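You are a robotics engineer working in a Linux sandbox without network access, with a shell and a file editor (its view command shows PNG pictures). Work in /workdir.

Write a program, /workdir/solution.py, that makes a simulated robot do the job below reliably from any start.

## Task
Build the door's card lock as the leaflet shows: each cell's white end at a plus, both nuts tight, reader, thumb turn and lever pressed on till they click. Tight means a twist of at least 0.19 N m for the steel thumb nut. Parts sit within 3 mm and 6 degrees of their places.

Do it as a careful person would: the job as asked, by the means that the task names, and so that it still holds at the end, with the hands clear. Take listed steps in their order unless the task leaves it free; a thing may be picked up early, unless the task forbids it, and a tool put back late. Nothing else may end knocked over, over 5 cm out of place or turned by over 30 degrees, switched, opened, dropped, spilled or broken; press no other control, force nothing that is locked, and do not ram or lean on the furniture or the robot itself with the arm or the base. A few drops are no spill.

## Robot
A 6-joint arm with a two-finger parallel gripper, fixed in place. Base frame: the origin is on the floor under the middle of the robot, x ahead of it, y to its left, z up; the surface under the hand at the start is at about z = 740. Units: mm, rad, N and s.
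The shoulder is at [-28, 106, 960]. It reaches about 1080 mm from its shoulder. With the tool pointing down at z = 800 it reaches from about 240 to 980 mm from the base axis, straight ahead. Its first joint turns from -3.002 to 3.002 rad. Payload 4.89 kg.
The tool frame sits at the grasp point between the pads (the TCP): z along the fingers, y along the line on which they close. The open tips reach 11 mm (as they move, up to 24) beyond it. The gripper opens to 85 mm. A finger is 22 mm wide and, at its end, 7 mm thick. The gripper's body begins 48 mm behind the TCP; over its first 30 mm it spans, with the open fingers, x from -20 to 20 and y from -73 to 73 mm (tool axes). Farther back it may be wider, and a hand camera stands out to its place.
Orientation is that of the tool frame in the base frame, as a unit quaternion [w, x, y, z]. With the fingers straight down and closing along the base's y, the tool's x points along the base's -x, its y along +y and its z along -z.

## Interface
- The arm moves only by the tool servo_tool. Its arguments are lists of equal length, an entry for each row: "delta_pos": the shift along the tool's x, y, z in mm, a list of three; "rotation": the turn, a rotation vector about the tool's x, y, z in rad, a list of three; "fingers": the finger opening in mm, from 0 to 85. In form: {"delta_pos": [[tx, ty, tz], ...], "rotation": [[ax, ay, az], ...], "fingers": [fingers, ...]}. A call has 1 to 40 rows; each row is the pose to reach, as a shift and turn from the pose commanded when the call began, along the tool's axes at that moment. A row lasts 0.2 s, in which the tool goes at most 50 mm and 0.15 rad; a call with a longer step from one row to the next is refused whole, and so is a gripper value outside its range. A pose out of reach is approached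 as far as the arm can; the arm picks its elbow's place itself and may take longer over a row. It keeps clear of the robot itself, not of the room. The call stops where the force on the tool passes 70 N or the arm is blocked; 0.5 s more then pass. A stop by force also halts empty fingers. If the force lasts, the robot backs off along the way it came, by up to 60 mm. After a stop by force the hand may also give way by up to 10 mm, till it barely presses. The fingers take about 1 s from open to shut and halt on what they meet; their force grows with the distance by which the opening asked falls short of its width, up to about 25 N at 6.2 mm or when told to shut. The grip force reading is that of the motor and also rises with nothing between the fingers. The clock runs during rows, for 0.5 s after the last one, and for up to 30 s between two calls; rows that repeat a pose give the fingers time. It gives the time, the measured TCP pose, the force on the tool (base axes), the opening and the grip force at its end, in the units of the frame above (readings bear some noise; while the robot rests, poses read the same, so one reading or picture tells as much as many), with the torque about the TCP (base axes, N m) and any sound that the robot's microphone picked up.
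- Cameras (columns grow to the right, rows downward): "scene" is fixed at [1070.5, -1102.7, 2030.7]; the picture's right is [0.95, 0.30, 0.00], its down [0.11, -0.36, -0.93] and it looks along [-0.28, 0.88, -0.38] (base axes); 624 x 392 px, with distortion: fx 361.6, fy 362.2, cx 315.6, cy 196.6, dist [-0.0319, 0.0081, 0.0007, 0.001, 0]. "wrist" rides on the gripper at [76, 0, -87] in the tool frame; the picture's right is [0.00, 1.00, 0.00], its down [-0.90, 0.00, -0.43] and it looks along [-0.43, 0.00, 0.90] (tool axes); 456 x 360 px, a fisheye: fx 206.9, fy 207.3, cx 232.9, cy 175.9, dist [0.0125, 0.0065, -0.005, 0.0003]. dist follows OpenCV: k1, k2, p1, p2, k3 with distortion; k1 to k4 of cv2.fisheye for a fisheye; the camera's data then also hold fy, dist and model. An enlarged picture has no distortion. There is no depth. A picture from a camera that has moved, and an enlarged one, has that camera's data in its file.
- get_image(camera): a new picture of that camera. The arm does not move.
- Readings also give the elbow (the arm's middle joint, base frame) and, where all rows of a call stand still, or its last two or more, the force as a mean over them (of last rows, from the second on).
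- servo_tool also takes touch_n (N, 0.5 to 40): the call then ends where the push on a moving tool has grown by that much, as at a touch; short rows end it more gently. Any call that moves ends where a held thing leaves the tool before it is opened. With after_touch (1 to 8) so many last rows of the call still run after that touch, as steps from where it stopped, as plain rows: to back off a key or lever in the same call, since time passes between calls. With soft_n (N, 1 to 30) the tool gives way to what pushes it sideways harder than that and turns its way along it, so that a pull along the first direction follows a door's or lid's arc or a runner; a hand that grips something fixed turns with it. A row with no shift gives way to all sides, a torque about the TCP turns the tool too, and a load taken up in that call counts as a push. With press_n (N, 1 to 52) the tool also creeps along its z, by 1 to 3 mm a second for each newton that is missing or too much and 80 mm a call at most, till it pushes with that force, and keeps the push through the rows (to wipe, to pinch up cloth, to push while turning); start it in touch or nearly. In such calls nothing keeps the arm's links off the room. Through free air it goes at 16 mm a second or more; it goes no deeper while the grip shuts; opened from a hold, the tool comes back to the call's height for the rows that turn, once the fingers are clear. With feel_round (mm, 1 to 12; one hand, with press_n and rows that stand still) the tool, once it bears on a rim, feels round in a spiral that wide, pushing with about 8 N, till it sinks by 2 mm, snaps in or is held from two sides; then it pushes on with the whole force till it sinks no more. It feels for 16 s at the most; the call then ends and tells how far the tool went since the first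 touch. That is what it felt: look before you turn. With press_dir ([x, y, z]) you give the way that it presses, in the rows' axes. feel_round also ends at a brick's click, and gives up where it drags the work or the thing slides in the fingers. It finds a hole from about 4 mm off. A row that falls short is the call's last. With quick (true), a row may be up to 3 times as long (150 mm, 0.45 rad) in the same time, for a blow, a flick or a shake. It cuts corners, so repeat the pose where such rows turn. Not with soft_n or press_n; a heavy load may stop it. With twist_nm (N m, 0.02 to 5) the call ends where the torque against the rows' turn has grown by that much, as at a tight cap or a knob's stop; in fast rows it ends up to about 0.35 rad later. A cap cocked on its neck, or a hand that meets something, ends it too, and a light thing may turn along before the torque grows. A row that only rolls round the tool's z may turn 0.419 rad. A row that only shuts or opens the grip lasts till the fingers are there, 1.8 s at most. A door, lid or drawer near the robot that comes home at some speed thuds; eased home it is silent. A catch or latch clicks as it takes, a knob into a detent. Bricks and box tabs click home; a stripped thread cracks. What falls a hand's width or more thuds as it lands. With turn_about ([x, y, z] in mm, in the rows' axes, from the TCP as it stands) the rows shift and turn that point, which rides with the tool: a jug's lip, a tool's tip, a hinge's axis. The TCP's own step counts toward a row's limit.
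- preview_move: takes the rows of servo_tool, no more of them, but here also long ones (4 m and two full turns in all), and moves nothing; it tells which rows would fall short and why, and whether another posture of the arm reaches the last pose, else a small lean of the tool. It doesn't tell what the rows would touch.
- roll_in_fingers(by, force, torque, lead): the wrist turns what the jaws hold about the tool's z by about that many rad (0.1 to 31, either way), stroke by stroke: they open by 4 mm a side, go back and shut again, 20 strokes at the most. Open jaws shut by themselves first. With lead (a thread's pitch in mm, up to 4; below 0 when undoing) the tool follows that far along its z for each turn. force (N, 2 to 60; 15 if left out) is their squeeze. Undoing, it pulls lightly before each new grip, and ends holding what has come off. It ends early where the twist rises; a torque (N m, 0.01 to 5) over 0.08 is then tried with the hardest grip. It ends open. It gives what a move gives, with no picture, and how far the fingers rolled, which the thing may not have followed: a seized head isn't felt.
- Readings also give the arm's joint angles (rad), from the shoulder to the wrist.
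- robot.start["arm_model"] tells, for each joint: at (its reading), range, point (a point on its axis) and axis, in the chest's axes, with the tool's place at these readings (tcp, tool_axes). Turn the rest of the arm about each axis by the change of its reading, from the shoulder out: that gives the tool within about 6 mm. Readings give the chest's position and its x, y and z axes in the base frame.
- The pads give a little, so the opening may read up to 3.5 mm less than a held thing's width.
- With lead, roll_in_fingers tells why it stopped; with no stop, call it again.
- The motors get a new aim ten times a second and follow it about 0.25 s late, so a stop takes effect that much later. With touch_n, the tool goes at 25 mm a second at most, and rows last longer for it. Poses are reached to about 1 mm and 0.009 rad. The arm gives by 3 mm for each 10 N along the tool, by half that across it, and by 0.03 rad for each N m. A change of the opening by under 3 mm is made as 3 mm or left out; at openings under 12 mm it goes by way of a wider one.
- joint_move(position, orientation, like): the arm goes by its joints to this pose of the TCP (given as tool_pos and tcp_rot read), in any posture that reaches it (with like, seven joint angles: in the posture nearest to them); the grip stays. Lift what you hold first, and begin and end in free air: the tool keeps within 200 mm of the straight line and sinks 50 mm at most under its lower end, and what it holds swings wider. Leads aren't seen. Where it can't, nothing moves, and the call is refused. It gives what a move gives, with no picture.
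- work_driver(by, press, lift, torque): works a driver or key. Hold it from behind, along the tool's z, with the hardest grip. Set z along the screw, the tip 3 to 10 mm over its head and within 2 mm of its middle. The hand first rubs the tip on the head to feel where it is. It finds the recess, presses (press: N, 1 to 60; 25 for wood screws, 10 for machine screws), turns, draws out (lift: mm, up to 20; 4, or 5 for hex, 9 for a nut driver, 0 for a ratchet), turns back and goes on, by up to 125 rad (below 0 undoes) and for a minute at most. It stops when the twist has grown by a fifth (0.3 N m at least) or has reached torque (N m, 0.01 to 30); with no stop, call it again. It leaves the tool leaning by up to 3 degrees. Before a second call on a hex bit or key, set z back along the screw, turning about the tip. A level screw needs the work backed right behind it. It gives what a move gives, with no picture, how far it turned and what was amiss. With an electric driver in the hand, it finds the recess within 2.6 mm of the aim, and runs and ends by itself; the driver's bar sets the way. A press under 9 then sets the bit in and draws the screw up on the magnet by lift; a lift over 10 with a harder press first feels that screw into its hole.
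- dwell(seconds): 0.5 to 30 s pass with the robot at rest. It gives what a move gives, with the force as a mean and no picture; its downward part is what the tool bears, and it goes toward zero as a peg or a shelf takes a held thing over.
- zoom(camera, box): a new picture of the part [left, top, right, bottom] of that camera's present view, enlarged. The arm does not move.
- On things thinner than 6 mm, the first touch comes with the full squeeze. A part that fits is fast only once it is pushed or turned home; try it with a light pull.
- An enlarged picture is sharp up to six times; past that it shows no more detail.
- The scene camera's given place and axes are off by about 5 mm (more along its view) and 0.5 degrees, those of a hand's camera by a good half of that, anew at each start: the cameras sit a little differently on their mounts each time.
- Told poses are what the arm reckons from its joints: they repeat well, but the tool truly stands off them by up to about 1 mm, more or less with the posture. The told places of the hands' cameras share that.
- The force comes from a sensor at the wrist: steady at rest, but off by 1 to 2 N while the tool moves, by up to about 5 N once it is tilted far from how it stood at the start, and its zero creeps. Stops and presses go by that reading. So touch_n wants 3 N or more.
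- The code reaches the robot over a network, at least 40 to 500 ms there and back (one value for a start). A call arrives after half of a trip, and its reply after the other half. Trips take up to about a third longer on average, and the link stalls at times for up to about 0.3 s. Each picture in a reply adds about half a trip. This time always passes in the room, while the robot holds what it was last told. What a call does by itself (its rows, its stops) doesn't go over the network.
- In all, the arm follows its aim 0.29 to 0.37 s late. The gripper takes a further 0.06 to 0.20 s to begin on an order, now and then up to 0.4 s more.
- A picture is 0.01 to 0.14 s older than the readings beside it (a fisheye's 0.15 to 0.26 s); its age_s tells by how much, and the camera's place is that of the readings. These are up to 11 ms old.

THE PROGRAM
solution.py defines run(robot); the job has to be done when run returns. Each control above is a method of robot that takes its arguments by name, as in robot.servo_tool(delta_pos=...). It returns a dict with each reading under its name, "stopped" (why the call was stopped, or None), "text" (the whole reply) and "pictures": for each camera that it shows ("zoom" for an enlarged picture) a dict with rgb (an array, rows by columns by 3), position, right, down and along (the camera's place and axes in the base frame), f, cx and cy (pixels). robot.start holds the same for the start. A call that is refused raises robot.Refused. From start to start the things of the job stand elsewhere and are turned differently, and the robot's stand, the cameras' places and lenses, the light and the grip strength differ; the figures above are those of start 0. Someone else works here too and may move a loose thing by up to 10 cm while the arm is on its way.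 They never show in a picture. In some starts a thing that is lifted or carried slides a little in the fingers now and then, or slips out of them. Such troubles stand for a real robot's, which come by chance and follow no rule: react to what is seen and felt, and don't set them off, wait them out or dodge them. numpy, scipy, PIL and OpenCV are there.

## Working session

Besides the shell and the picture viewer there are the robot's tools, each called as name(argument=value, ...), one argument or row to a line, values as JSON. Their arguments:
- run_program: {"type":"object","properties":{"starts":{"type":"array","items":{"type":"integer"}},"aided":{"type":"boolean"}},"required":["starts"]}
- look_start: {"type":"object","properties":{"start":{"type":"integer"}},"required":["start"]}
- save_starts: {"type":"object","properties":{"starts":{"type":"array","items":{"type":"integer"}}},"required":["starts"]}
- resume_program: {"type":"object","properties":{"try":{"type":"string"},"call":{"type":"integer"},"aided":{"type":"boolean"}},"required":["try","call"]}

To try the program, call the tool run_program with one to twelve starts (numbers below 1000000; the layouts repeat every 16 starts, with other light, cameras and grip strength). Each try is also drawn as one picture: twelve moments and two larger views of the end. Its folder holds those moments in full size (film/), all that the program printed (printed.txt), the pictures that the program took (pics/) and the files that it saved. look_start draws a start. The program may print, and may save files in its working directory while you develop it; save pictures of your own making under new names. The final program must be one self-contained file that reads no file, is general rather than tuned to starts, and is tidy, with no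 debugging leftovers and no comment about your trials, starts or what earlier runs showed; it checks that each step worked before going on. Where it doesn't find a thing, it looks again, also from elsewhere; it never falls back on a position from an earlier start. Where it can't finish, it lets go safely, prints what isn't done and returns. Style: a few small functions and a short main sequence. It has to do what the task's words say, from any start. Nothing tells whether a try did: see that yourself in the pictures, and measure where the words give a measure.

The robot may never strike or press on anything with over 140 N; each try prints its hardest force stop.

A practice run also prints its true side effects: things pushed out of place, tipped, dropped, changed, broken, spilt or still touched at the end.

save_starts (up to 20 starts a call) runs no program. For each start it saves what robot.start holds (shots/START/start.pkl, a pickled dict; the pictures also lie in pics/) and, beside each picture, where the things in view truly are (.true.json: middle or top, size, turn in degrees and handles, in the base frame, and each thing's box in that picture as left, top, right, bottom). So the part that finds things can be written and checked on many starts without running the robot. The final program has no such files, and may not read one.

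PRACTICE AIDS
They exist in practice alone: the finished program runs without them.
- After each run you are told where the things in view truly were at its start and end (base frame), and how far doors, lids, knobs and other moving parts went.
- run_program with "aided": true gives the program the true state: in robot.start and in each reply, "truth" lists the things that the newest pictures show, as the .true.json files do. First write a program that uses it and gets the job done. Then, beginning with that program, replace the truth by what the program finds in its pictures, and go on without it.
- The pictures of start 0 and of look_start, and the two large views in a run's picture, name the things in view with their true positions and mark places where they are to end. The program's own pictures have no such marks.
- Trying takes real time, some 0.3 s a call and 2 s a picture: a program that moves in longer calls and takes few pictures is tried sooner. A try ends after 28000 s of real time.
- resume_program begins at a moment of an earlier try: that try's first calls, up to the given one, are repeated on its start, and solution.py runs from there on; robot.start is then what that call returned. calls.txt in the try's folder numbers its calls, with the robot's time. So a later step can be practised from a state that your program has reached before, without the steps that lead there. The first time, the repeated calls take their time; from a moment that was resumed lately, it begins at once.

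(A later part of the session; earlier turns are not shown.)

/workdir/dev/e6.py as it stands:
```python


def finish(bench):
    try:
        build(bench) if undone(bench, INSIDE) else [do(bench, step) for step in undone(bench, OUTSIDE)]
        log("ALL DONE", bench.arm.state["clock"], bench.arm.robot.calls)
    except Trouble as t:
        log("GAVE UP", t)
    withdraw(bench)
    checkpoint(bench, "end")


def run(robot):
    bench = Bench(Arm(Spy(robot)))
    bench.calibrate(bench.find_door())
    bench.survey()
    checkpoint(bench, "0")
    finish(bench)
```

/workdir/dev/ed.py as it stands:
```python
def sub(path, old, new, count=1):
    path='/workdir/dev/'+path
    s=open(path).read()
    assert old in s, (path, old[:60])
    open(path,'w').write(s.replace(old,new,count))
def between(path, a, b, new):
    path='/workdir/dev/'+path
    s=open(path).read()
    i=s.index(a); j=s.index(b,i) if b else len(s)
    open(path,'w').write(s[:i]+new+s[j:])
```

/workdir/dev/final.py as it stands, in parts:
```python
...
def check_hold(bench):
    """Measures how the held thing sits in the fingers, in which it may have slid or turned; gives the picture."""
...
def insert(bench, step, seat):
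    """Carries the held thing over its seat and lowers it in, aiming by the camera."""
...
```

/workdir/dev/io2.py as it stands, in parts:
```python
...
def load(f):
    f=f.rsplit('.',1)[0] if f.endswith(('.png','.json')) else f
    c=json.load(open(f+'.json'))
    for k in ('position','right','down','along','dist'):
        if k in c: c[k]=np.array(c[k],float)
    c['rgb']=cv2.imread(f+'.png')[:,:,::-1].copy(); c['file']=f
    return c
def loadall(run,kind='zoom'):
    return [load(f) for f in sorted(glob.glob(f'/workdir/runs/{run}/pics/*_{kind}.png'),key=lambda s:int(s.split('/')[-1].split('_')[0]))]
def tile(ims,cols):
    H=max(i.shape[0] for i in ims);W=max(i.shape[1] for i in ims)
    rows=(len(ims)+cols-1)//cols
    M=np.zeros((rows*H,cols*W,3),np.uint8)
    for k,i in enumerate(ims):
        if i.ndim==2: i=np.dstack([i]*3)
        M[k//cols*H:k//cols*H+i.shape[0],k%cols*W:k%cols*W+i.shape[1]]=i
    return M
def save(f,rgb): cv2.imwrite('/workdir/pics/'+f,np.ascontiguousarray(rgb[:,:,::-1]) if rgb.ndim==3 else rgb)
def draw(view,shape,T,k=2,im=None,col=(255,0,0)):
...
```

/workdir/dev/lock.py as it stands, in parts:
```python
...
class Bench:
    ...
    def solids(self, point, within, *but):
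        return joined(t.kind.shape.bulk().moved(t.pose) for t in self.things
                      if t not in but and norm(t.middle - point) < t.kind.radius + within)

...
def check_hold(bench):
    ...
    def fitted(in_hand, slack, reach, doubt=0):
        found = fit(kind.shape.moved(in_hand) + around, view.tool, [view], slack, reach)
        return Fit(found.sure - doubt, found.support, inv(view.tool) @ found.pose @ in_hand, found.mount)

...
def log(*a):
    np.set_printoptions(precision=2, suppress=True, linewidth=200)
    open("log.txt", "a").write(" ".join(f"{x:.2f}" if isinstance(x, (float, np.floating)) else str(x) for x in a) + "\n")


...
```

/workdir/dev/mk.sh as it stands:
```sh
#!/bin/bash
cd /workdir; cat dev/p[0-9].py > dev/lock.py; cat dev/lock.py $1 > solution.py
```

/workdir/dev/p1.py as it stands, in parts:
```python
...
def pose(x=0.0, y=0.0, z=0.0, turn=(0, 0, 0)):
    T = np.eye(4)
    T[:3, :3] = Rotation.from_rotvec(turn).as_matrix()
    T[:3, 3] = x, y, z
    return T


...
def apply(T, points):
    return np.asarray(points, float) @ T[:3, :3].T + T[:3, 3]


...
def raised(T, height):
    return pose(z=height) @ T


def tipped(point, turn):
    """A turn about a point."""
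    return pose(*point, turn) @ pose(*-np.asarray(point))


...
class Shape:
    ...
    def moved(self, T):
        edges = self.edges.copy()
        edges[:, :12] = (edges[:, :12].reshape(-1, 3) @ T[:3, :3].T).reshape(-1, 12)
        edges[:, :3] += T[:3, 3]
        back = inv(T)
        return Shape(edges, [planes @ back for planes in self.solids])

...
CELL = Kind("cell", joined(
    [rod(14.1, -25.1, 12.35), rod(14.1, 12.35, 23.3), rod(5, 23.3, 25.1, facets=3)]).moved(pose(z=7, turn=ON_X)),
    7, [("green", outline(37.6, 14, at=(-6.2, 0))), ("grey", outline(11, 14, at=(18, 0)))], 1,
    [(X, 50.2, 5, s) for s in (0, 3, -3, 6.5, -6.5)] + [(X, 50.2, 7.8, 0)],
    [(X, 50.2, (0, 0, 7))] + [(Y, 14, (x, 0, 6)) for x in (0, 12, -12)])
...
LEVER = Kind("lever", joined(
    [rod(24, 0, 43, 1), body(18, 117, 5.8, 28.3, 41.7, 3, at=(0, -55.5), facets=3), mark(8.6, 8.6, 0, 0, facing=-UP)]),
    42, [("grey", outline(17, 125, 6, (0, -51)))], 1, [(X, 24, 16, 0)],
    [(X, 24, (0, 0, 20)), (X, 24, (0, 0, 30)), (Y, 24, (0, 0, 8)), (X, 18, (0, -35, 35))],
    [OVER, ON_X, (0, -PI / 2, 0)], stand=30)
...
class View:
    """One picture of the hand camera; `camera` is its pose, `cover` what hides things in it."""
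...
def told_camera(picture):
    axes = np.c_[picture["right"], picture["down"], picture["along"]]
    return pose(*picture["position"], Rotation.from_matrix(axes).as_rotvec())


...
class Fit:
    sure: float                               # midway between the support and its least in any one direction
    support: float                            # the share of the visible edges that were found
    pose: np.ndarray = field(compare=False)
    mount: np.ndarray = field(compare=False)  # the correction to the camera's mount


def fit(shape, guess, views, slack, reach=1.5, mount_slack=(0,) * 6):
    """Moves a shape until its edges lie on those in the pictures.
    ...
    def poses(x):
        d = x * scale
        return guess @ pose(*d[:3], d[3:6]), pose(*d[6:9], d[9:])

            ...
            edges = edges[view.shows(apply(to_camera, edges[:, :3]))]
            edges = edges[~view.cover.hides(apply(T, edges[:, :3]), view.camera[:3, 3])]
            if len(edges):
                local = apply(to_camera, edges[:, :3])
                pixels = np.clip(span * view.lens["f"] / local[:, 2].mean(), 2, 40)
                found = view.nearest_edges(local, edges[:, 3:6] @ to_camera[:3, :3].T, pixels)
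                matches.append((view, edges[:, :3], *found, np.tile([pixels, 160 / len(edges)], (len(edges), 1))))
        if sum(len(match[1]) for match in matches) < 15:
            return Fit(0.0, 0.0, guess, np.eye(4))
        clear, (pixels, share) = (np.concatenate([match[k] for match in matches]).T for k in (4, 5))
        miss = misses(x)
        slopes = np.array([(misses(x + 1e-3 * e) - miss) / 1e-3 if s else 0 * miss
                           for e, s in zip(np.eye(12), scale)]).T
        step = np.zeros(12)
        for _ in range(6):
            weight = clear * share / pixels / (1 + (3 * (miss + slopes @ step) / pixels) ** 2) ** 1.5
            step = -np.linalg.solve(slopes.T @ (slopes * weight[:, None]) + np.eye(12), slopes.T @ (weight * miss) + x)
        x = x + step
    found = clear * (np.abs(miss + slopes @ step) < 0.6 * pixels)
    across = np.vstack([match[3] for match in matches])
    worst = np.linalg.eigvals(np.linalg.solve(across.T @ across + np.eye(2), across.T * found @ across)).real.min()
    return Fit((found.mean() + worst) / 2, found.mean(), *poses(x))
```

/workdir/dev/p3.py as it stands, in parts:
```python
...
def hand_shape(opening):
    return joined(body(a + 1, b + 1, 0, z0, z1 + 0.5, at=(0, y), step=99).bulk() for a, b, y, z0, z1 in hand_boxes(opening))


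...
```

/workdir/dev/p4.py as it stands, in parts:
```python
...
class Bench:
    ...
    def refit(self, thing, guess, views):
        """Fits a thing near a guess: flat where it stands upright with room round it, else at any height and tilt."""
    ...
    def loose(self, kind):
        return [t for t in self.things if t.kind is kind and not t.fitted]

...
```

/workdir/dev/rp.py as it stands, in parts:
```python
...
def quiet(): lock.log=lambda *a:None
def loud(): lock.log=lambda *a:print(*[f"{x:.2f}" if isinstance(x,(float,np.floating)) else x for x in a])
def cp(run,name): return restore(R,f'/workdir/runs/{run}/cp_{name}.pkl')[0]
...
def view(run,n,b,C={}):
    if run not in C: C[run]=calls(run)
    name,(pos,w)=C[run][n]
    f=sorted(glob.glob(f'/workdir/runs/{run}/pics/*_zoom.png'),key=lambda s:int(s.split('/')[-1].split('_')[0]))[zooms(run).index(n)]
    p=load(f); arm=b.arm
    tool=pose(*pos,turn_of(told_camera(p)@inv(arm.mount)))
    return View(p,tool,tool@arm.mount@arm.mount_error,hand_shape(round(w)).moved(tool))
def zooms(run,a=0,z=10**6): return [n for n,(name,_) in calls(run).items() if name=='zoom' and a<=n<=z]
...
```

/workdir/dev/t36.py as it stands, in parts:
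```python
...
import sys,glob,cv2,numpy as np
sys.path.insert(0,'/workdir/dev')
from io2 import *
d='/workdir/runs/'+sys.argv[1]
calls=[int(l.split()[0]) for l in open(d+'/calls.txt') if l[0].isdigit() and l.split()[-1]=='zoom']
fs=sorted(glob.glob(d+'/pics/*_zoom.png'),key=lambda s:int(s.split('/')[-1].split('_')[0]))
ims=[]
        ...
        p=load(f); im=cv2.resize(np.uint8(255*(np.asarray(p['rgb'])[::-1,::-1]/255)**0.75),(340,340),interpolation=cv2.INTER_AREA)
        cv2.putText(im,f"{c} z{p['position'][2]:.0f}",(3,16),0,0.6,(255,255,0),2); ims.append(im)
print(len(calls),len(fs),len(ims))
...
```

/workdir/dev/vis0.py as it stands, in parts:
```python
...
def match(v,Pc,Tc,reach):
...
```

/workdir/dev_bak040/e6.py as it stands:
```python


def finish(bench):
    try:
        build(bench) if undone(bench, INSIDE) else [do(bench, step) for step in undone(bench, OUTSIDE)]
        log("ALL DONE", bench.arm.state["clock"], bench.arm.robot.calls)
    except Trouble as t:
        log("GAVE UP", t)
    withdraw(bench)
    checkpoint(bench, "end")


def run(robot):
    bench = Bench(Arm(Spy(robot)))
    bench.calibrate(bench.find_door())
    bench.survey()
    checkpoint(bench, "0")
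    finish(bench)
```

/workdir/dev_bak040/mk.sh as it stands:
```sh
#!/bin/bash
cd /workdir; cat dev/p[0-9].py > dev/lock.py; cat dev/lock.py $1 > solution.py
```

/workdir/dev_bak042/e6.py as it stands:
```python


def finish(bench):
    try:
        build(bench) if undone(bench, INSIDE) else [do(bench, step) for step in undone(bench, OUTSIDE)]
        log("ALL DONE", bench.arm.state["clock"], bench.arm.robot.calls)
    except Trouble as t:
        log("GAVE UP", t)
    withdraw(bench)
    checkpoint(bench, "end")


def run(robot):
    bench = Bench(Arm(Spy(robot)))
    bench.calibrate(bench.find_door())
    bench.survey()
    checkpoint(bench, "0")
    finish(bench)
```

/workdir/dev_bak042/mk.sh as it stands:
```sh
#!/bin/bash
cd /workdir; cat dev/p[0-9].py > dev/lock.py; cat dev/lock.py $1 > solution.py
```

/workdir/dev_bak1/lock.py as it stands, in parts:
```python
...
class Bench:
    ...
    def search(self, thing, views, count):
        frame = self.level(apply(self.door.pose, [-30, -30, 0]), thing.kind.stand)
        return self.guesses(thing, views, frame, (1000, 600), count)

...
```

```bash
cd /workdir && cat > dev/t37.py <<'E'
import sys,glob,cv2,numpy as np
sys.path.insert(0,'/workdir/dev')
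from io2 import *
d='/workdir/runs/'+sys.argv[1]
calls=[int(l.split()[0]) for l in open(d+'/calls.txt') if l[0].isdigit() and l.split()[-1]=='zoom']
fs=sorted(glob.glob(d+'/pics/*_zoom.png'),key=lambda s:int(s.split('/')[-1].split('_')[0]))
ims=[]
for c,f in zip(calls,fs):
    if c in map(int,sys.argv[2:]):
        p=load(f); im=cv2.resize(np.uint8(255*(np.asarray(p['rgb'])[::-1,::-1]/255)**0.75),(680,680),interpolation=cv2.INTER_CUBIC)
        print(c,f,p['position'],np.round(p['along'],3),p['f'])
        cv2.putText(im,f"{c} z{p['position'][2]:.0f}",(3,16),0,0.6,(255,255,0),2); ims.append(im)
save('m.png',tile(ims,2))
E
python dev/t37.py 050_start220 392 394 399 403
```

```text
392 /workdir/runs/050_start220/pics/444_zoom.png [990.8 372.5 973.4] [-0.031 -0.041 -0.999] 308.8
394 /workdir/runs/050_start220/pics/446_zoom.png [ 702.3  495.9 1013.2] [-0.025 -0.047 -0.999] 309.0
399 /workdir/runs/050_start220/pics/452_zoom.png [703.8 494.7 990.3] [-0.029 -0.043 -0.999] 309.2
403 /workdir/runs/050_start220/pics/456_zoom.png [661.6 453.1 984.8] [ 0.302  0.297 -0.906] 292.0
```

View /workdir/pics/m.png

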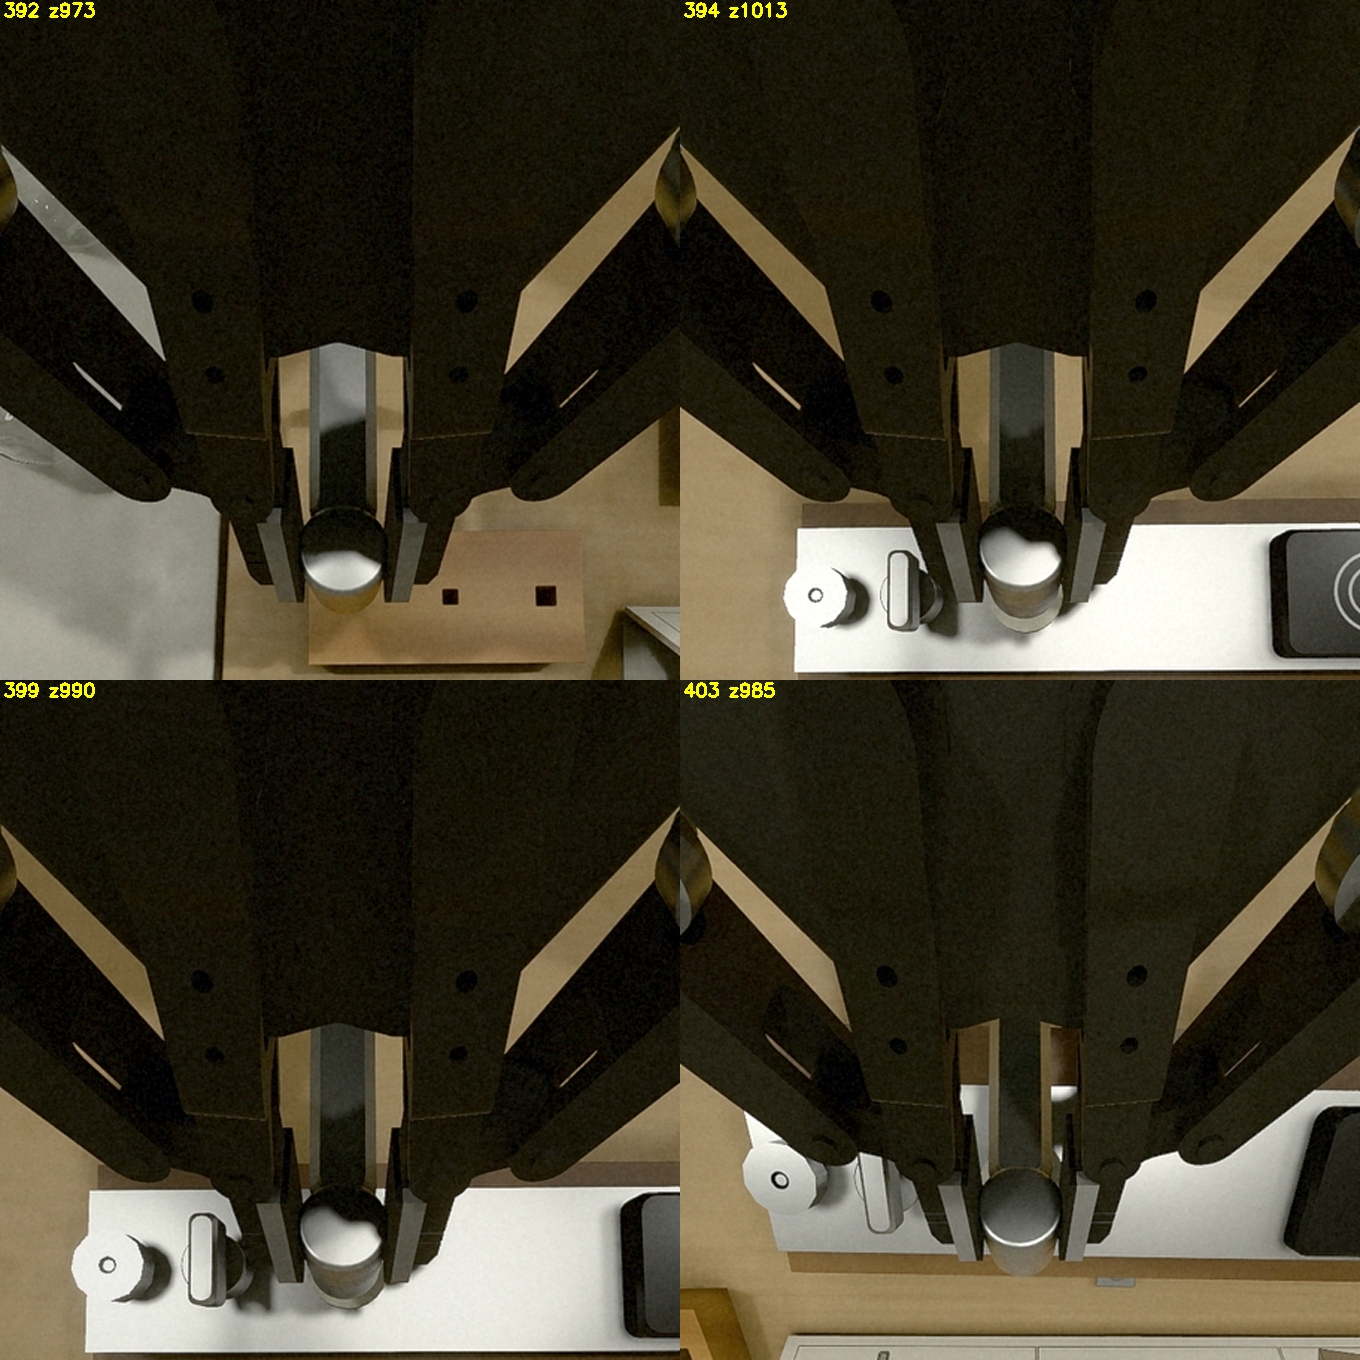

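```bash
cd /workdir && dev/mk.sh dev/e6.py
```

```text
(no output)
```

run_program(
  starts=[220],
  aided=true,
)

```text
start 220: the program ran to its end; ended at 1519 s after 429 calls; force stops 0; side effects: none; picture: runs/051_start220/film.png
truly, at the start (base frame, mm): long spindle middle [902.0, 411.0, 783.0], turned -43.0 degrees; spring cassette middle [851.0, 245.0, 746.0], turned -51.0 degrees; clutch motor middle [769.0, 212.0, 750.0], turned 154.0 degrees; circuit board middle [369.0, 578.0, 746.0], turned 122.0 degrees; cell holder middle [298.0, 677.0, 745.0], turned 109.0 degrees; green cell middle [401.0, 845.0, 747.0], turned -61.0 degrees; green cell middle [471.0, 812.0, 747.0], turned -130.0 degrees; green cell middle [461.0, 706.0, 751.0], turned 45.0 degrees; green cell middle [521.0, 716.0, 749.0], turned 39.0 degrees; lock cover middle [536.0, 302.0, 754.0], turned -48.0 degrees; nylon bush middle [630.0, 341.0, 744.0], turned -82.0 degrees; steel thumb nut middle [510.0, 443.0, 747.0], turned -12.0 degrees; steel thumb nut middle [564.0, 386.0, 747.0], turned 169.0 degrees; card reader middle [701.0, 96.0, 747.0], turned -41.0 degrees; thumb turn middle [684.0, 287.0, 754.0], turned -87.0 degrees; lever handle middle [932.0, 313.0, 791.0], turned -43.0 degrees
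truly, at the end (base frame, mm): lock cover middle [640.0, 512.0, 795.0], turned -45.0 degrees; nylon bush middle [679.0, 473.0, 813.0], turned -120.0 degrees; steel thumb nut middle [743.0, 409.0, 816.0], turned 20.0 degrees; steel thumb nut middle [537.0, 616.0, 816.0], turned -157.0 degrees; card reader middle [575.0, 577.0, 813.0], turned -45.0 degrees; thumb turn middle [715.0, 438.0, 823.0], turned -45.0 degrees; lever handle middle [643.0, 437.0, 839.0], turned -45.0 degrees; leaflet middle [783.0, 662.0, 873.0], turned -44.0 degrees; spindle block middle [907.0, 351.0, 767.0], turned -43.0 degrees; cell rest middle [449.0, 718.0, 744.0], turned -45.0 degrees
cell: stopped in row 4: the held thing left the tool; the commanded pose is now the measured one
```

```bash
cd /workdir && cp final_045.py solution.py; grep -v resid runs/051_start220/log.txt | tail -32; grep -n "calib\|TAKEN" runs/051_start220/log.txt; ls runs/051_start220 | tr '\n' ' '; cat dev/io2.py
```

```text
   top -0.18
   pressed 14 False -0.18 [-0.1, 0.3, 1.1]
   pressed 22 True -1.38 [-0.5, -0.4, 3.0]
   drift 0.92 [ 0.01 -0.23 -0.18] 0.11
   verify thumb turn 0.70 [-0.04 -0.21  0.44] [-0.3   0.12  0.23] 0.53 
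   drift 0.91 [-0.08 -0.21  0.13] 0.08
   verify thumb turn 0.78 [-0.05 -0.2   0.35] [-0.04  0.06  0.31] 0.36 
TRUTH thumb turn [-0.3  0.3  0.1] yaw 0 tilt 0
cpu 169.45 4656.44
CHECKPOINT 16 call 400
inspect lever 0.72 0.80 [-0.    0.26 -0.01]
grasp [-11.48   0.    45.02] width 24 lean 0.39 then 0.39 rest 0.00 cost 2.97 open 33
pregrasp lever 0.78 [-0.11  0.19  0.  ] z 29.95 tilt 0.14
   grip 23.90 24 [-1.4, 0.9, 0.3] [ 0.61  0.02 -0.27]
   hold 0.70 0.63 [-0.09  0.06  0.01] [-0.09 -0.01 -0.22] 23.90
   hold 0.74 0.70 [-0.07  0.07  0.01] [-0.04  0.04  0.13] 23.90
   drift 0.90 [0.01 0.22 0.12] 0.01
   miss [ 0.14  0.65 22.35] [0.25 0.04 0.25] [-1.1, 1.1, -1.2] 1482.10
   miss [0.26 0.18 1.13] [ 0.1  -0.02  0.24] [-2.2, 0.9, 0.1] 1486.60
   hold 0.68 0.59 [ 0.04 -0.03  0.04] [ 0.08  0.03 -0.1 ] 23.90
   slid? (0.47, array([-0.03, -0.07,  0.31]), array([ 0.09,  0.02, -0.07])) (0.52, array([-19.54,   0.41,  -1.44]), array([ -0.48, -22.23,   0.24])) 
   drift 0.84 [ 0.13  0.24 -0.05] 0.01
   height 1.32
   top 1.06
   pressed 14 True -1.04 [-0.3, 0.0, 0.1]
   drift 0.91 [ 0.   -0.2  -0.07] -0.01
   verify lever 0.80 [ 0.18 -0.08 -0.37] [ 0.28 -0.17  0.03] -0.30 
TRUTH lever [-0.4 -0.4  0.5] yaw 0 tilt 0
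cpu 179.41 4729.03
CHECKPOINT 17 call 427
ALL DONE 1513.10 427
CHECKPOINT end call 429
14:calib 0.90 [640.09 512.62 790.  ] [-0.   -0.   -0.79] [ 0.05  2.8  -3.63] [ 0.8  -1.39  1.12]
57:   slid? (0.82, array([-0.72,  0.07,  1.39]), array([-0.04, -0.79,  0.1 ])) (0.72, array([-0.7 ,  0.07,  1.09]), array([-0.05, -1.05,  0.1 ])) TAKEN
calls.txt cp_0.pkl cp_1.pkl cp_10.pkl cp_11.pkl cp_12.pkl cp_13.pkl cp_14.pkl cp_15.pkl cp_16.pkl cp_17.pkl cp_2.pkl cp_3.pkl cp_4.pkl cp_5.pkl cp_6.pkl cp_7.pkl cp_8.pkl cp_9.pkl cp_end.pkl cp_trouble166.pkl film film.png log.txt pics printed.txt solution.py texts.txt import json,glob,cv2,numpy as np
def load(f):
    f=f.rsplit('.',1)[0] if f.endswith(('.png','.json')) else f
    c=json.load(open(f+'.json'))
    for k in ('position','right','down','along','dist'):
        if k in c: c[k]=np.array(c[k],float)
    c['rgb']=cv2.imread(f+'.png')[:,:,::-1].copy(); c['file']=f
    return c
def loadall(run,kind='zoom'):
    return [load(f) for f in sorted(glob.glob(f'/workdir/runs/{run}/pics/*_{kind}.png'),key=lambda s:int(s.split('/')[-1].split('_')[0]))]
def tile(ims,cols):
    H=max(i.shape[0] for i in ims);W=max(i.shape[1] for i in ims)
    rows=(len(ims)+cols-1)//cols
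    M=np.zeros((rows*H,cols*W,3),np.uint8)
    for k,i in enumerate(ims):
        if i.ndim==2: i=np.dstack([i]*3)
        M[k//cols*H:k//cols*H+i.shape[0],k%cols*W:k%cols*W+i.shape[1]]=i
    return M
def save(f,rgb): cv2.imwrite('/workdir/pics/'+f,np.ascontiguousarray(rgb[:,:,::-1]) if rgb.ndim==3 else rgb)
def draw(view,shape,T,k=2,im=None,col=(255,0,0)):
    from lock import inv,apply
    if im is None: im=cv2.resize(view.rgb.astype(np.uint8),None,fx=k,fy=k,interpolation=cv2.INTER_CUBIC)
    to=inv(view.camera)@T
    e=shape.seen_from(inv(to)[:3,3]); uv=view.pixels(apply(to,e[:,:3]))
    for x,y in (uv+.5)*k-.5:
        if 0<=x<im.shape[1]-1 and 0<=y<im.shape[0]-1: im[int(round(y)),int(round(x))]=col
    return im
```

```bash
cd /workdir && ls runs | cut -c1-3 | sort | uniq -c | tr '\n' ';'; cat > dev/t38.py <<'E'
import glob,re,sys
import numpy as np
rows=[]
for f in sorted(glob.glob('/workdir/runs/*/log.txt')):
    run=f.split('/')[-2]
    if int(run[:3])<int(sys.argv[1]): continue
    kind=None;hold=None;first=None
    L=[l for l in open(f) if 'resid' not in l]
    for i,l in enumerate(L):
        if l.startswith('pregrasp'): kind=re.match(r'pregrasp (\D+)',l)[1].strip();first=None
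        if l.startswith('   hold'):
            hold=[float(x) for x in l.split()[1:3]]; holdl=l.strip(); first=first or hold
        if l.startswith('   slid?'):
            m=re.findall(r'\(([-\d.]+), array\(\[([^\]]*)\]\), array\(\[([^\]]*)\]\)\)',l)
            if len(m)<2: continue
            (s,sd,st),(t,td,tt)=[(float(a),np.array(eval('['+b+']')),np.array(eval('['+c+']'))) for a,b,c in m]
            rows.append((run,kind,hold,first,s,sd,t,td,tt,'TAKEN' in l))
for run,kind,hold,first,s,sd,t,td,tt,tk in rows:
    big=np.linalg.norm(tt)>6
    if (big and t>max(hold[1],s)-0.15):
        print(run,kind,'hold',hold,'first',first,'slid',s,sd.round(1).tolist(),'turned',t,td.round().tolist(),tt.round().tolist(),'TAKEN' if tk else '')
print(len(rows))
E
python dev/t38.py 30
```

```text
      1 002;      1 003;      1 004;      1 005;      1 006;      1 007;      1 008;      1 009;      1 010;      2 011;      8 012;      1 013;      1 014;      1 015;      1 016;      1 017;      1 018;      1 019;      1 020;      1 021;      1 022;      6 023;      3 024;      1 025;      1 026;      1 027;      4 028;      4 029;      6 030;      8 031;      1 032;      1 033;     10 034;     12 035;      1 036;      1 037;     12 038;      1 039;     12 040;      1 041;      1 042;      1 043;      1 044;     12 045;      1 046;      1 047;      1 048;      1 049;     12 050;      1 051;Traceback (most recent call last):
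  File "/workdir/dev/t38.py", line 12, in <module>
    hold=[float(x) for x in l.split()[1:3]]; holdl=l.strip(); first=first or hold
          ~~~~~^^^
ValueError: could not convert string to float: '[-0.1'
```

```bash
cd /workdir && python dev/t38.py 34 2>&1 | cut -c1-220
```

```text
Traceback (most recent call last):
  File "/workdir/dev/t38.py", line 12, in <module>
    hold=[float(x) for x in l.split()[1:3]]; holdl=l.strip(); first=first or hold
          ~~~~~^^^
ValueError: could not convert string to float: '[0.13'
```

```bash
cd /workdir && for r in 034 035 038 040; do grep -h -m1 -A1 "^   hold" runs/${r}_*/log.txt | head -1; grep -h "slid?" runs/${r}_*/log.txt | head -1; done; python dev/t38.py 38 2>&1 | cut -c1-220
```

```text
   hold 0.93 [0.13 0.27 0.1 ] [ 0.16 -0.25  0.38] 8.10
   slid? 0.83 [-1.48  0.01 -0.3 ] [-0.01  5.25  0.11]
   hold 0.47 [-0.04 -0.17 -0.01] [-0.09 -0.01  0.03] 8.10
   slid? 0.57 [ 0.05 -0.1  -0.64] [-0.15  6.38 -0.27]
   hold 0.58 0.30 [ 0.    0.   -0.01] [0.34 0.01 0.02] 8.10
   slid? (0.56, array([-2.  , -0.1 , 20.63]), array([-0.05, -1.04, -0.25])) (0.69, array([ 1.  , -0.31, 13.8 ]), array([0.05, 2.83, 0.46])) TAKEN
   hold 0.92 0.89 [-0.04  0.1   0.04] [ 0.08 -0.26 -0.01] 8.10
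   slid? (0.54, array([0.36, 0.01, 0.78]), array([ 0.02,  0.02, -0.01])) (0.52, array([-1.36, -0.02,  1.5 ]), array([ 0.05,  0.24, -0.02])) 
038_start56 cell hold [0.33, 0.24] first [0.95, 0.94] slid 0.74 [0.0, -0.0, 3.5] turned 0.65 [-3.0, -0.0, 3.0] [-0.0, -30.0, -0.0] TAKEN
038_start65 cell hold [0.65, 0.6] first [0.76, 0.7] slid 0.74 [-0.5, -0.0, 0.8] turned 0.65 [-5.0, -1.0, 4.0] [1.0, -17.0, -0.0] TAKEN
038_start69 lever hold [0.18, 0.18] first [0.56, 0.54] slid 0.08 [3.6, -0.1, 15.7] turned 0.49 [-15.0, 0.0, 0.0] [-0.0, -43.0, 0.0] TAKEN
038_start71 cell hold [0.76, 0.72] first [0.93, 0.91] slid 0.87 [-0.2, -0.0, 2.9] turned 0.77 [-2.0, -0.0, 3.0] [0.0, -15.0, -0.0] TAKEN
040_start77 lever hold [0.53, 0.51] first [0.9, 0.78] slid 0.49 [-0.3, -0.0, 2.1] turned 0.64 [-4.0, -0.0, -1.0] [0.0, -7.0, -0.0] TAKEN
051_start220 long spindle hold [0.7, 0.61] first [0.78, 0.74] slid 0.49 [0.3, 0.5, -0.0] turned 0.46 [32.0, -2.0, -11.0] [0.0, 33.0, -2.0] 
051_start220 lever hold [0.68, 0.59] first [0.7, 0.63] slid 0.47 [-0.0, -0.1, 0.3] turned 0.52 [-20.0, 0.0, -1.0] [-0.0, -22.0, 0.0] 
45
```

```bash
cd /workdir && cat > dev/t39.py <<'E'
import sys; sys.path.insert(0,'/workdir/dev')
from rp import *
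loud()
b=cp('051_start220','16'); arm=b.arm
def zview(run,c,w):
    d='/workdir/runs/'+run
    cs=[int(l.split()[0]) for l in open(d+'/calls.txt') if l[0].isdigit() and l.split()[-1]=='zoom']
    fs=sorted(glob.glob(d+'/pics/*_zoom.png'),key=lambda s:int(s.split('/')[-1].split('_')[0]))
    p=load(fs[cs.index(c)]); tool=told_camera(p)@inv(arm.mount)
    return View(p,tool,tool@arm.mount@arm.mount_error,hand_shape(round(w)).moved(tool))
lever=b.loose(LEVER)[0]
v=zview('050_start220',387,33)
T=b.refit(lever,lever.pose,[v]).pose
v0=zview('050_start220',392,24)
ih=inv(v0.tool)@T
ih=pose(*ih[:3,3]-(inv(v0.tool)@T)[:3,3]+(inv(v0.tool)@pose(z=(v0.tool[2,3]-0))@T)[:3,3]*0)@ih
# as gripped: same tool turn, from the log of the same grasp
tool=v0.tool.copy(); 
best=None
for dz in np.arange(20,60,1.):
    f=fit(LEVER.shape,raised(T,dz),[v0],(1,1,1,0.01,0.01,0.03),2)
    if best is None or f>best: best=f
print(best.sure,best.support)
b.held,b.in_hand=lever,inv(v0.tool)@best.pose
print(inv(b.in_hand)[:3,3])
ims=[]
for c in (392,394,399,403):
    v=zview('050_start220',c,24)
    arm.state=dict(arm.state,tool_pos=v.tool[:3,3],tcp_rot=np.roll(Rotation.from_matrix(v.tool[:3,:3]).as_quat(),1),grip_width=23.9)
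    arm.look=lambda *a:v
    before=b.in_hand
    check_hold(b)
    im=draw(v,LEVER.shape,v.tool@before,2); im=draw(v,LEVER.shape,v.tool@b.in_hand,2,im,(0,255,0))
    ims.append(im[::-1,::-1][250:800,250:650])
save('m.png',tile(ims,4))
E
python dev/t39.py
```

```text
0.5289071884038458 0.54768753
[-0.39 -2.53 57.96]
   hold 0.54 0.52 [ 0.01  0.06 -0.02] [-0.19 -0.04  0.16] 23.90
   slid? (0.4, array([-0.01,  0.2 , -0.21]), array([-0.2 , -0.1 ,  0.13])) (0.59, array([-13.59,   0.56, -11.68]), array([ -0.16, -25.15,  -1.18])) TAKEN
   hold 0.69 0.57 [-0.39 -0.05 -0.13] [ 0.05 -0.14  0.17] 23.90
   slid? (0.56, array([-2.25, -0.26,  1.22]), array([ 0.01, -0.42,  0.74])) (0.48, array([-1.29, -0.18,  0.78]), array([0.06, 0.83, 0.23])) 
   hold 0.70 0.61 [-0.26 -0.03 -0.08] [ 0.08 -0.06 -0.42] 23.90
   slid? (0.61, array([-1.11,  0.08,  0.56]), array([ 0.02, -0.13, -0.05])) (0.55, array([ 9.23, -0.25,  4.68]), array([ 0.41, 16.34,  0.06])) 
   hold 0.78 0.76 [-0.09 -0.02 -0.05] [ 0.09 -0.01 -0.06] 23.90
```

View /workdir/pics/m.png

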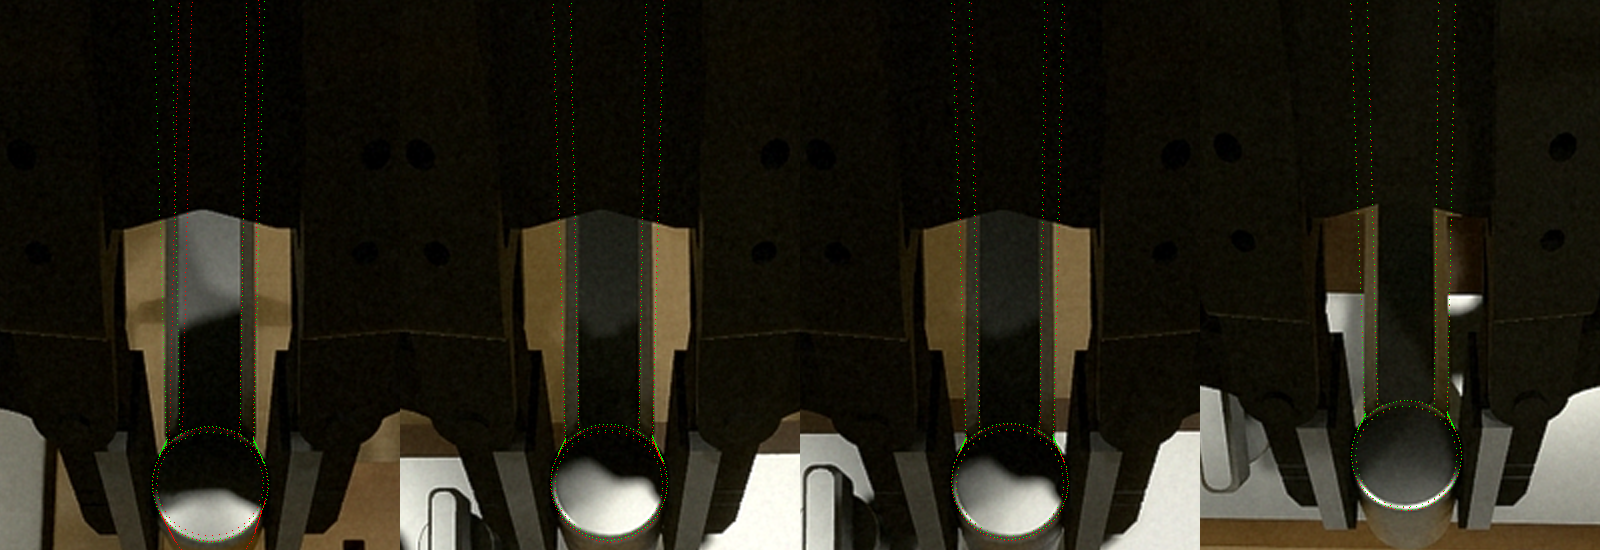

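```bash
cd /workdir && cat dev/t24.py; echo ------; cat dev/t26.py; for f in runs/03[458]_*/log.txt runs/04*/log.txt; do grep -H -B1 "slid?" $f | grep -A1 "hold 0.[0-5]" | grep -v "^--" | cut -c6-190; done | head -70
```

```text
from rp import *
ims=[]
for run,n in [(a.split(':')[0],int(a.split(':')[1])) for a in sys.argv[1:]]:
    b=cp(run,0); n=min(zooms(run),key=lambda z:abs(z-n)); v=view(run,n,b)
    im=np.uint8(255*(v.rgb[::-1,::-1]/255)**0.75).copy(); cv2.putText(im,f'{run[4:]}:{n}',(3,14),0,0.5,(255,255,0),1); ims.append(im)
save('m.png',tile(ims,3))
------
from rp import *
import collections
def why(bench, thing, T, grasp):
    arm, tool, hand = bench.arm, T @ grasp.tool, hand_points(grasp.width + grasp.gape + 5, 3)
    if not handy(tool): return 'handy'
    if not (arm.reaches(tool) and arm.reaches(raised(tool, 100))): return 'reach'
    points, joints = apply(tool, np.vstack([hand, hand_points(grasp.width, 3)])), arm.posture(tool)[2]
    if points[:, 2].min() < bench.table + 0.4: return 'table'
    if (bench.ground(joints, 60) > joints[:, 2]).any(): return 'joints'
    if thing.kind.shape.escape(apply(grasp.tool, hand), way_out(tool) @ T[:3, :3]).any(): return 'self'
    d=[(t.kind.shape.distance(apply(inv(t.pose),points)),t.kind.name) for t in bench.things if t is not thing]
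    return 'ok' if min(d)[0]>0.5 else min(d)[1]
if __name__=='__main__':
  run,c,kind=sys.argv[1],sys.argv[2],globals()[sys.argv[3]]
  b=cp(run,c); quiet(); th=b.loose(kind)[0]
  print(dframe(b,th.middle),(inv(b.door.pose)@th.pose)[:3,:3])
  for tt in (False,True):
    G=pinching_grasps(th,tt)
    print(len(G),collections.Counter(why(b,th,th.pose,g) for g in G))
    ok=[g for g in G if why(b,th,th.pose,g)=='ok']
    seats=b.free_places(th) if tt else seats_of(b,next(s for s in STEPS if s.kind is kind))
    print(len(seats),collections.Counter(why(b,th,raised(s@g.rest,4.5),g) for g in ok[::1+len(ok)//40] for s in seats))
034_start32/log.txt-   hold 0.38 [ 0.04  0.14 -0.02] [ 0.02 -0.    1.45] 54.20
034_start32/log.txt:   slid? 0.83 [-1.48  0.01 -0.3 ] [-0.01  5.25  0.11]
034_start37/log.txt-   hold 0.38 [-0.04 -0.01 -0.02] [ 0.1   0.   -0.53] 24.00
034_start37/log.txt:   slid? 0.88 [3.88 0.26 2.5 ] [  0.04 -16.32   0.48]
034_start42/log.txt-   hold 0.58 [-0.18 -0.    0.03] [ 0.05 -0.05  0.02] 50.30
034_start42/log.txt:   slid? 0.77 [-2.29  0.27  3.29] [-0.37 -1.36 -0.44]
034_start43/log.txt-   hold 0.58 [-0.1   0.18  0.02] [-0.17 -0.03  0.25] 23.90
034_start43/log.txt:   slid? 0.71 [0.35 0.01 0.73] [0.28 3.45 0.07]
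034_start44/log.txt-   hold 0.33 [ 0.   -0.18  0.01] [0.05 0.   1.57] 18.00
034_start44/log.txt:   slid? 0.52 [ 2.44  0.17 -1.23] [2.87 2.15 1.68]
035_start48/log.txt-   hold 0.47 [-0.04 -0.17 -0.01] [-0.09 -0.01  0.03] 8.10
035_start48/log.txt:   slid? 0.57 [ 0.05 -0.1  -0.64] [-0.15  6.38 -0.27]
035_start48/log.txt-   hold 0.44 [ 0.08  0.02 -0.01] [-0.82  0.07 -0.4 ] 8.10
035_start48/log.txt:   slid? 0.74 [ 4.18 -0.55  0.46] [-0.72  8.23  0.61]
035_start48/log.txt-   hold 0.41 [ 0.01  0.02 -0.02] [-0.19  0.02  0.29] 8.10
035_start48/log.txt:   slid? 0.66 [-1.44 -0.12 -2.4 ] [-2.14 -4.5  -4.3 ]
035_start48/log.txt-   hold 0.46 [-0.01  0.   -0.04] [ 0.03 -0.1   0.08] 41.60
035_start48/log.txt:   slid? 0.84 [ 2.01  0.05 -0.27] [ 0.13 -5.98  1.  ]
035_start48/log.txt-   hold 0.59 [ 0.16  0.03 -0.06] [ 0.05 -0.12 -0.03] 42.00
035_start48/log.txt:   slid? 0.91 [ 1.4   0.02 -0.14] [ 0.02 -3.8  -0.03]
035_start48/log.txt-   hold 0.59 [ 0.08 -0.02 -0.08] [-0.02 -0.16  0.09] 42.00
035_start48/log.txt:   slid? 0.90 [ 1.41 -0.02  0.01] [-0.   -4.22 -0.06]
035_start53/log.txt-   hold 0.51 [0.8  0.07 0.29] [0.04 0.16 0.1 ] 40.00
035_start53/log.txt:   slid? 0.85 [-0.08  0.04  3.68] [-0.32 -1.59 -0.08]
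035_start54/log.txt-   hold 0.48 [0.26 0.22 0.09] [0.18 0.02 0.01] 6.00
035_start54/log.txt:   slid? 0.81 [ 1.66  0.04 -0.05] [-0.36  8.8   0.93]
035_start54/log.txt-   hold 0.48 [-0.25 -0.06 -0.13] [ 0.43  0.07 -0.37] 6.00
035_start54/log.txt:   slid? 0.74 [ 2.02 -0.01 -0.17] [ 0.22 10.3   0.21]
035_start57/log.txt-   hold 0.56 [ 0.21 -0.1   0.11] [-0.14 -0.1   0.43] 24.10
035_start57/log.txt:   slid? 0.84 [0.14 0.01 0.14] [ 0.02 -3.32 -0.  ]
035_start60/log.txt-   hold 0.50 [ 1.08 -0.49  0.3 ] [0.01 0.16 0.35] 40.20
035_start60/log.txt:   slid? 0.91 [-0.8   0.19  5.31] [-0.3  -1.4   0.26]
038_start48/log.txt-   hold 0.58 0.30 [ 0.    0.   -0.01] [0.34 0.01 0.02] 8.10
038_start48/log.txt:   slid? (0.56, array([-2.  , -0.1 , 20.63]), array([-0.05, -1.04, -0.25])) (0.69, array([ 1.  , -0.31, 13.8 ]), array([0.05, 2.83, 0.46])) TAKEN
038_start48/log.txt-   hold 0.59 0.55 [0.84 0.25 0.26] [-0.04  0.11 -0.06] 40.00
038_start48/log.txt:   slid? (0.65, array([ 0.24, -0.08,  2.39]), array([-0.05,  0.34,  1.48])) (0.69, array([-1.17,  0.51,  4.52]), array([-0.47,  1.22, -0.28])) TAKEN
038_start56/log.txt-   hold 0.33 0.24 [0.16 0.37 0.08] [-0.01  0.04 -1.4 ] 50.40
038_start56/log.txt:   slid? (0.74, array([ 0.01, -0.04,  3.52]), array([-0.02,  0.01, -0.22])) (0.65, array([-3.43, -0.02,  2.56]), array([ -0.16, -29.71,  -0.17])) TAKEN
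038_start56/log.txt-   hold 0.53 0.44 [ 0.05 -0.21  0.06] [-0.14 -0.05  0.58] 24.10
038_start56/log.txt:   slid? (0.51, array([-0.07, -0.06,  1.58]), array([-0.11, -0.18,  0.4 ])) (0.58, array([-1.44, -0.23,  0.72]), array([ 0.36, -4.46,  0.04])) TAKEN
038_start65/log.txt-   hold 0.31 0.27 [0.13 0.63 0.05] [-0.29  0.04 -0.  ] 54.40
038_start65/log.txt:   slid? (0.63, array([-0.32, -0.03,  4.19]), array([-0.12, -0.34,  0.04])) (0.6, array([-0.27, -0.03,  4.1 ]), array([-0.16, -0.47,  0.03])) TAKEN
038_start65/log.txt-   hold 0.44 0.40 [-0.05  0.09 -0.02] [-0.04 -0.01  0.81] 54.40
038_start65/log.txt:   slid? (0.28, array([ 0.18,  0.19, -0.63]), array([-0.24,  0.38, -0.41])) (0.62, array([ 0.83, -0.01, -0.14]), array([ 0.11,  4.49, -0.04])) TAKEN
038_start69/log.txt-   hold 0.23 0.20 [0.45 0.01 0.06] [-0.09 -0.12  1.57] 66.00
038_start69/log.txt:   slid? (0.77, array([0.42, 0.11, 7.12]), array([0.07, 0.87, 0.  ])) (0.67, array([0.43, 0.07, 7.14]), array([0.18, 0.94, 0.01])) TAKEN
038_start69/log.txt-   hold 0.56 0.54 [ 0.15 -0.13  0.11] [-0.14 -0.13  0.39] 24.10
038_start69/log.txt:   slid? (0.59, array([-1.19, -0.05,  1.1 ]), array([-0.  , -1.31,  0.16])) (0.55, array([-2.25, -0.18,  1.8 ]), array([ 0.23, -1.77,  0.05])) TAKEN
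038_start69/log.txt-   hold 0.18 0.18 [-0.    0.35  0.01] [-0.03 -0.    0.13] 24.10
038_start69/log.txt:   slid? (0.08, array([ 3.58, -0.08, 15.72]), array([ 0.07, -0.02, -0.04])) (0.49, array([-15.3 ,   0.11,   0.28]), array([ -0.02, -42.84,   0.14])) TAKEN
038_start71/log.txt-   hold 0.25 0.19 [-0.01  0.07  0.05] [-0.02 -0.02  0.36] 56.10
038_start71/log.txt:   slid? (0.8, array([-0.16, -0.01,  5.08]), array([ 0.05, -0.17,  0.13])) (0.7, array([-0.31, -0.03,  5.23]), array([ 0.12, -0.39,  0.15])) TAKEN
040_start77/log.txt-   hold 0.53 0.51 [-0.12 -0.13 -0.01] [-0.15 -0.02  0.62] 23.90
040_start77/log.txt:   slid? (0.49, array([-0.31, -0.02,  2.14]), array([-0.11, -0.24,  0.39])) (0.64, array([-3.53, -0.1 , -1.32]), array([ 0.21, -6.6 , -0.01])) TAKEN
040_start77/log.txt-   hold 0.54 0.52 [-0.02 -0.05  0.03] [ 0.16 -0.07 -0.28] 23.90
040_start77/log.txt:   slid? (0.68, array([-0.73, -0.02,  2.68]), array([ 0.01, -0.55, -0.07])) (0.56, array([-1.72,  0.33,  5.31]), array([-0.37,  0.74, -0.15])) TAKEN
040_start79/log.txt-   hold 0.50 0.48 [0.54 0.15 0.18] [-0.04  0.12  0.15] 16.00
040_start79/log.txt:   slid? (0.65, array([-0.64,  0.03,  3.24]), array([ 0.04,  0.07, -0.07])) (0.55, array([-0.63,  0.02,  3.23]), array([ 0.08,  0.26, -0.06])) TAKEN
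040_start79/log.txt-   hold 0.52 0.43 [1.11 0.32 0.38] [ 0.1   0.35 -0.55] 50.50
040_start79/log.txt:   slid? (0.83, array([-0.17, -0.13,  3.98]), array([ 0.22, -0.09, -0.41])) (0.71, array([-0.19, -0.21,  3.96]), array([ 0.64, -0.36, -0.12])) TAKEN
040_start86/log.txt-   hold 0.48 0.43 [-0.16  0.08 -0.04] [0.04 0.02 1.29] 54.40
040_start86/log.txt:   slid? (0.41, array([ 0.37, -0.03,  2.53]), array([0.01, 0.08, 0.1 ])) (0.7, array([ 0.62,  0.01, -0.18]), array([-0.06,  4.9 ,  0.06])) TAKEN
040_start86/log.txt-   hold 0.49 0.46 [ 0.3  -0.38  0.13] [ 0.23  0.11 -0.27] 50.40
040_start86/log.txt:   slid? (0.78, array([-0.01,  0.07,  4.34]), array([-0.22,  0.04,  1.09])) (0.69, array([-0.32,  0.12,  4.71]), array([-0.37, -0.36,  1.02])) TAKEN
```

```bash
cd /workdir && cp -r dev dev_bak051 && cd dev && python - <<'E'
from ed import *
sub('p1.py','''    sure: float                               # midway between the support and its least in any one direction
    support: float                            # the share of the visible edges that were found
''','''    sure: float                               # midway between the support and its least in any one direction
    support: float                            # the share of the visible edges that were found
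    edges: float                              # their number
''')
sub('p1.py','Fit(0.0, 0.0, guess, np.eye(4))','Fit(0.0, 0.0, 0.0, guess, np.eye(4))')
sub('p1.py','found.mean(), *poses(x))','found.mean(), found.sum(), *poses(x))')
sub('p5.py','Fit(found.sure - doubt, found.support, inv','Fit(found.sure - doubt, found.support, found.edges, inv')
E
cat p[0-9].py > lock.py; cat > t40.py <<'E'
"""replay all in-hand pictures of logged runs; prints the alternatives that come near the unmoved fit"""
import sys; sys.path.insert(0,'/workdir/dev')
from rp import *
import pickle
from multiprocessing import Pool
def holds(run):
    """(step index, bench, thing, in_hand, [views])"""
    L=[l for l in open(f'/workdir/runs/{run}/log.txt') if 'resid' not in l]
    cps=[(i,l.split()[1],int(l.split()[3])) for i,l in enumerate(L) if l.startswith('CHECKPOINT')]
    C=calls(run)
    for (i,name,c0),(j,name1,c1) in zip(cps,cps[1:]):
        seg=L[i+1:j]
        if not name.isdigit(): continue
        k=[n for n,l in enumerate(seg) if l.startswith('pregrasp')]
        if not k or any(l.startswith(('examine','SHIFT','DRAG','leads','   verify')) for l in seg[:k[0]]): continue
        ni=sum(l.startswith('inspect') for l in seg[:k[0]])
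        end=k[1] if len(k)>1 else len(seg)
        nh=sum(l.startswith('   hold') for l in seg[k[0]:end])
        Z=zooms(run,c0+1,c1)
        if not nh or len(Z)<ni+1+nh: continue
        b=cp(run,name); kn=re.match(r'pregrasp (\D+)',seg[k[0]])[1].strip()
        pre=view(run,Z[ni],b); hv=[view(run,z,b) for z in Z[ni+1:ni+1+nh]]
        n=Z[ni]
        while C[n][1][1]>C[Z[ni+1]][1][1]+1.5 or C[n][0]=='zoom': n+=1
        tool=hv[0].tool.copy(); tool[:3,3]=C[n][1][0]
        th=min((t for t in b.things if t.kind.name==kn and not t.fitted),key=lambda t:norm(t.middle-tool[:3,3]))
        f=b.refit(th,th.pose,[view(run,z,b) for z in Z[:ni+1]])
        if f.sure<0.45: continue
        ih=inv(tool)@f.pose
        g=re.search(r'grasp \[([^\]]*)\]',[l for l in seg[:k[0]] if l.startswith('grasp')][-1])[1].split()
        ih[1,3]=float(g[1])
        yield name,b,th,ih,hv,[C[z][1][1] for z in Z[ni+1:ni+1+nh]]
def one(run):
    quiet(); out=[]
    for name,b,th,ih,hv,ws in holds(run):
        kind=th.kind
        for m,v in enumerate(hv):
            around=b.solids(apply(v.tool@ih,kind.middle),80,th).moved(inv(v.tool))
            def fitted(in_hand, slack, reach, doubt=0):
                found = fit(kind.shape.moved(in_hand) + around, v.tool, [v], slack, reach)
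                return Fit(found.sure - doubt, found.support, found.edges, inv(v.tool) @ found.pose @ in_hand, found.mount)
            best=fitted(ih,(0.3, 0.5, 0.2, 0.01, 0.005, 0.03), 2); alts=[]
            gate=best.sure<0.62 or norm((best.pose@inv(ih))[:3,3])>1
            if gate or kind is LEVER:
                down = -v.tool[2, :3] * [1, 0, 1]
                slides = [pose(*far * down) @ ih for far in np.arange(0, kind.height / 3 + 4, 2)]
                alts=[fitted(T, (0.4, 0.5, 1, 0.01, 0.01, 0.03), 2, 0.12) for T in slides]+[fitted(tipped((0, 0, 17), (0, turn, 0)) @ T, (3, 0.5, 3, 0.03, 0.1, 0.05), 5, 0.22)
                     for T in slides[::3] for turn in ((0,) if kind is CELL else (0, 0.3, -0.3, 0.6, -0.6))]
            out.append((run,name,kind.name,m,gate,ih,best,alts))
            ih=max([best]+[a for a in alts if gate and a.edges>1.1*best.edges]).pose
    return out
if __name__=='__main__':
    runs=[f.split('/')[-2] for f in sorted(glob.glob('/workdir/runs/*/cp_0.pkl')) if int(f.split('/')[-2][:3])>=34]
    with Pool(int(sys.argv[1])) as p: R=sum(p.map(one,runs,1),[])
    pickle.dump(R,open('/workdir/dev/holds.pkl','wb')); print(len(R))
E
nproc; time OMP_NUM_THREADS=1 timeout 550 python t40.py 4 2>&1 | tail -20
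```

```text
2
  File "/workdir/dev/t40.py", line 35, in one
    for name,b,th,ih,hv,ws in holds(run):
                              ~~~~~^^^^^
  File "/workdir/dev/t40.py", line 26, in holds
    th=min((t for t in b.things if t.kind.name==kn and not t.fitted),key=lambda t:norm(t.middle-tool[:3,3]))
ValueError: min() iterable argument is empty
"""

The above exception was the direct cause of the following exception:

Traceback (most recent call last):
  File "/workdir/dev/t40.py", line 54, in <module>
    with Pool(int(sys.argv[1])) as p: R=sum(p.map(one,runs,1),[])
                                            ~~~~~^^^^^^^^^^^^
ValueError: min() iterable argument is empty
real	8m3.497s
user	15m28.181s
sys	0m5.670s
```

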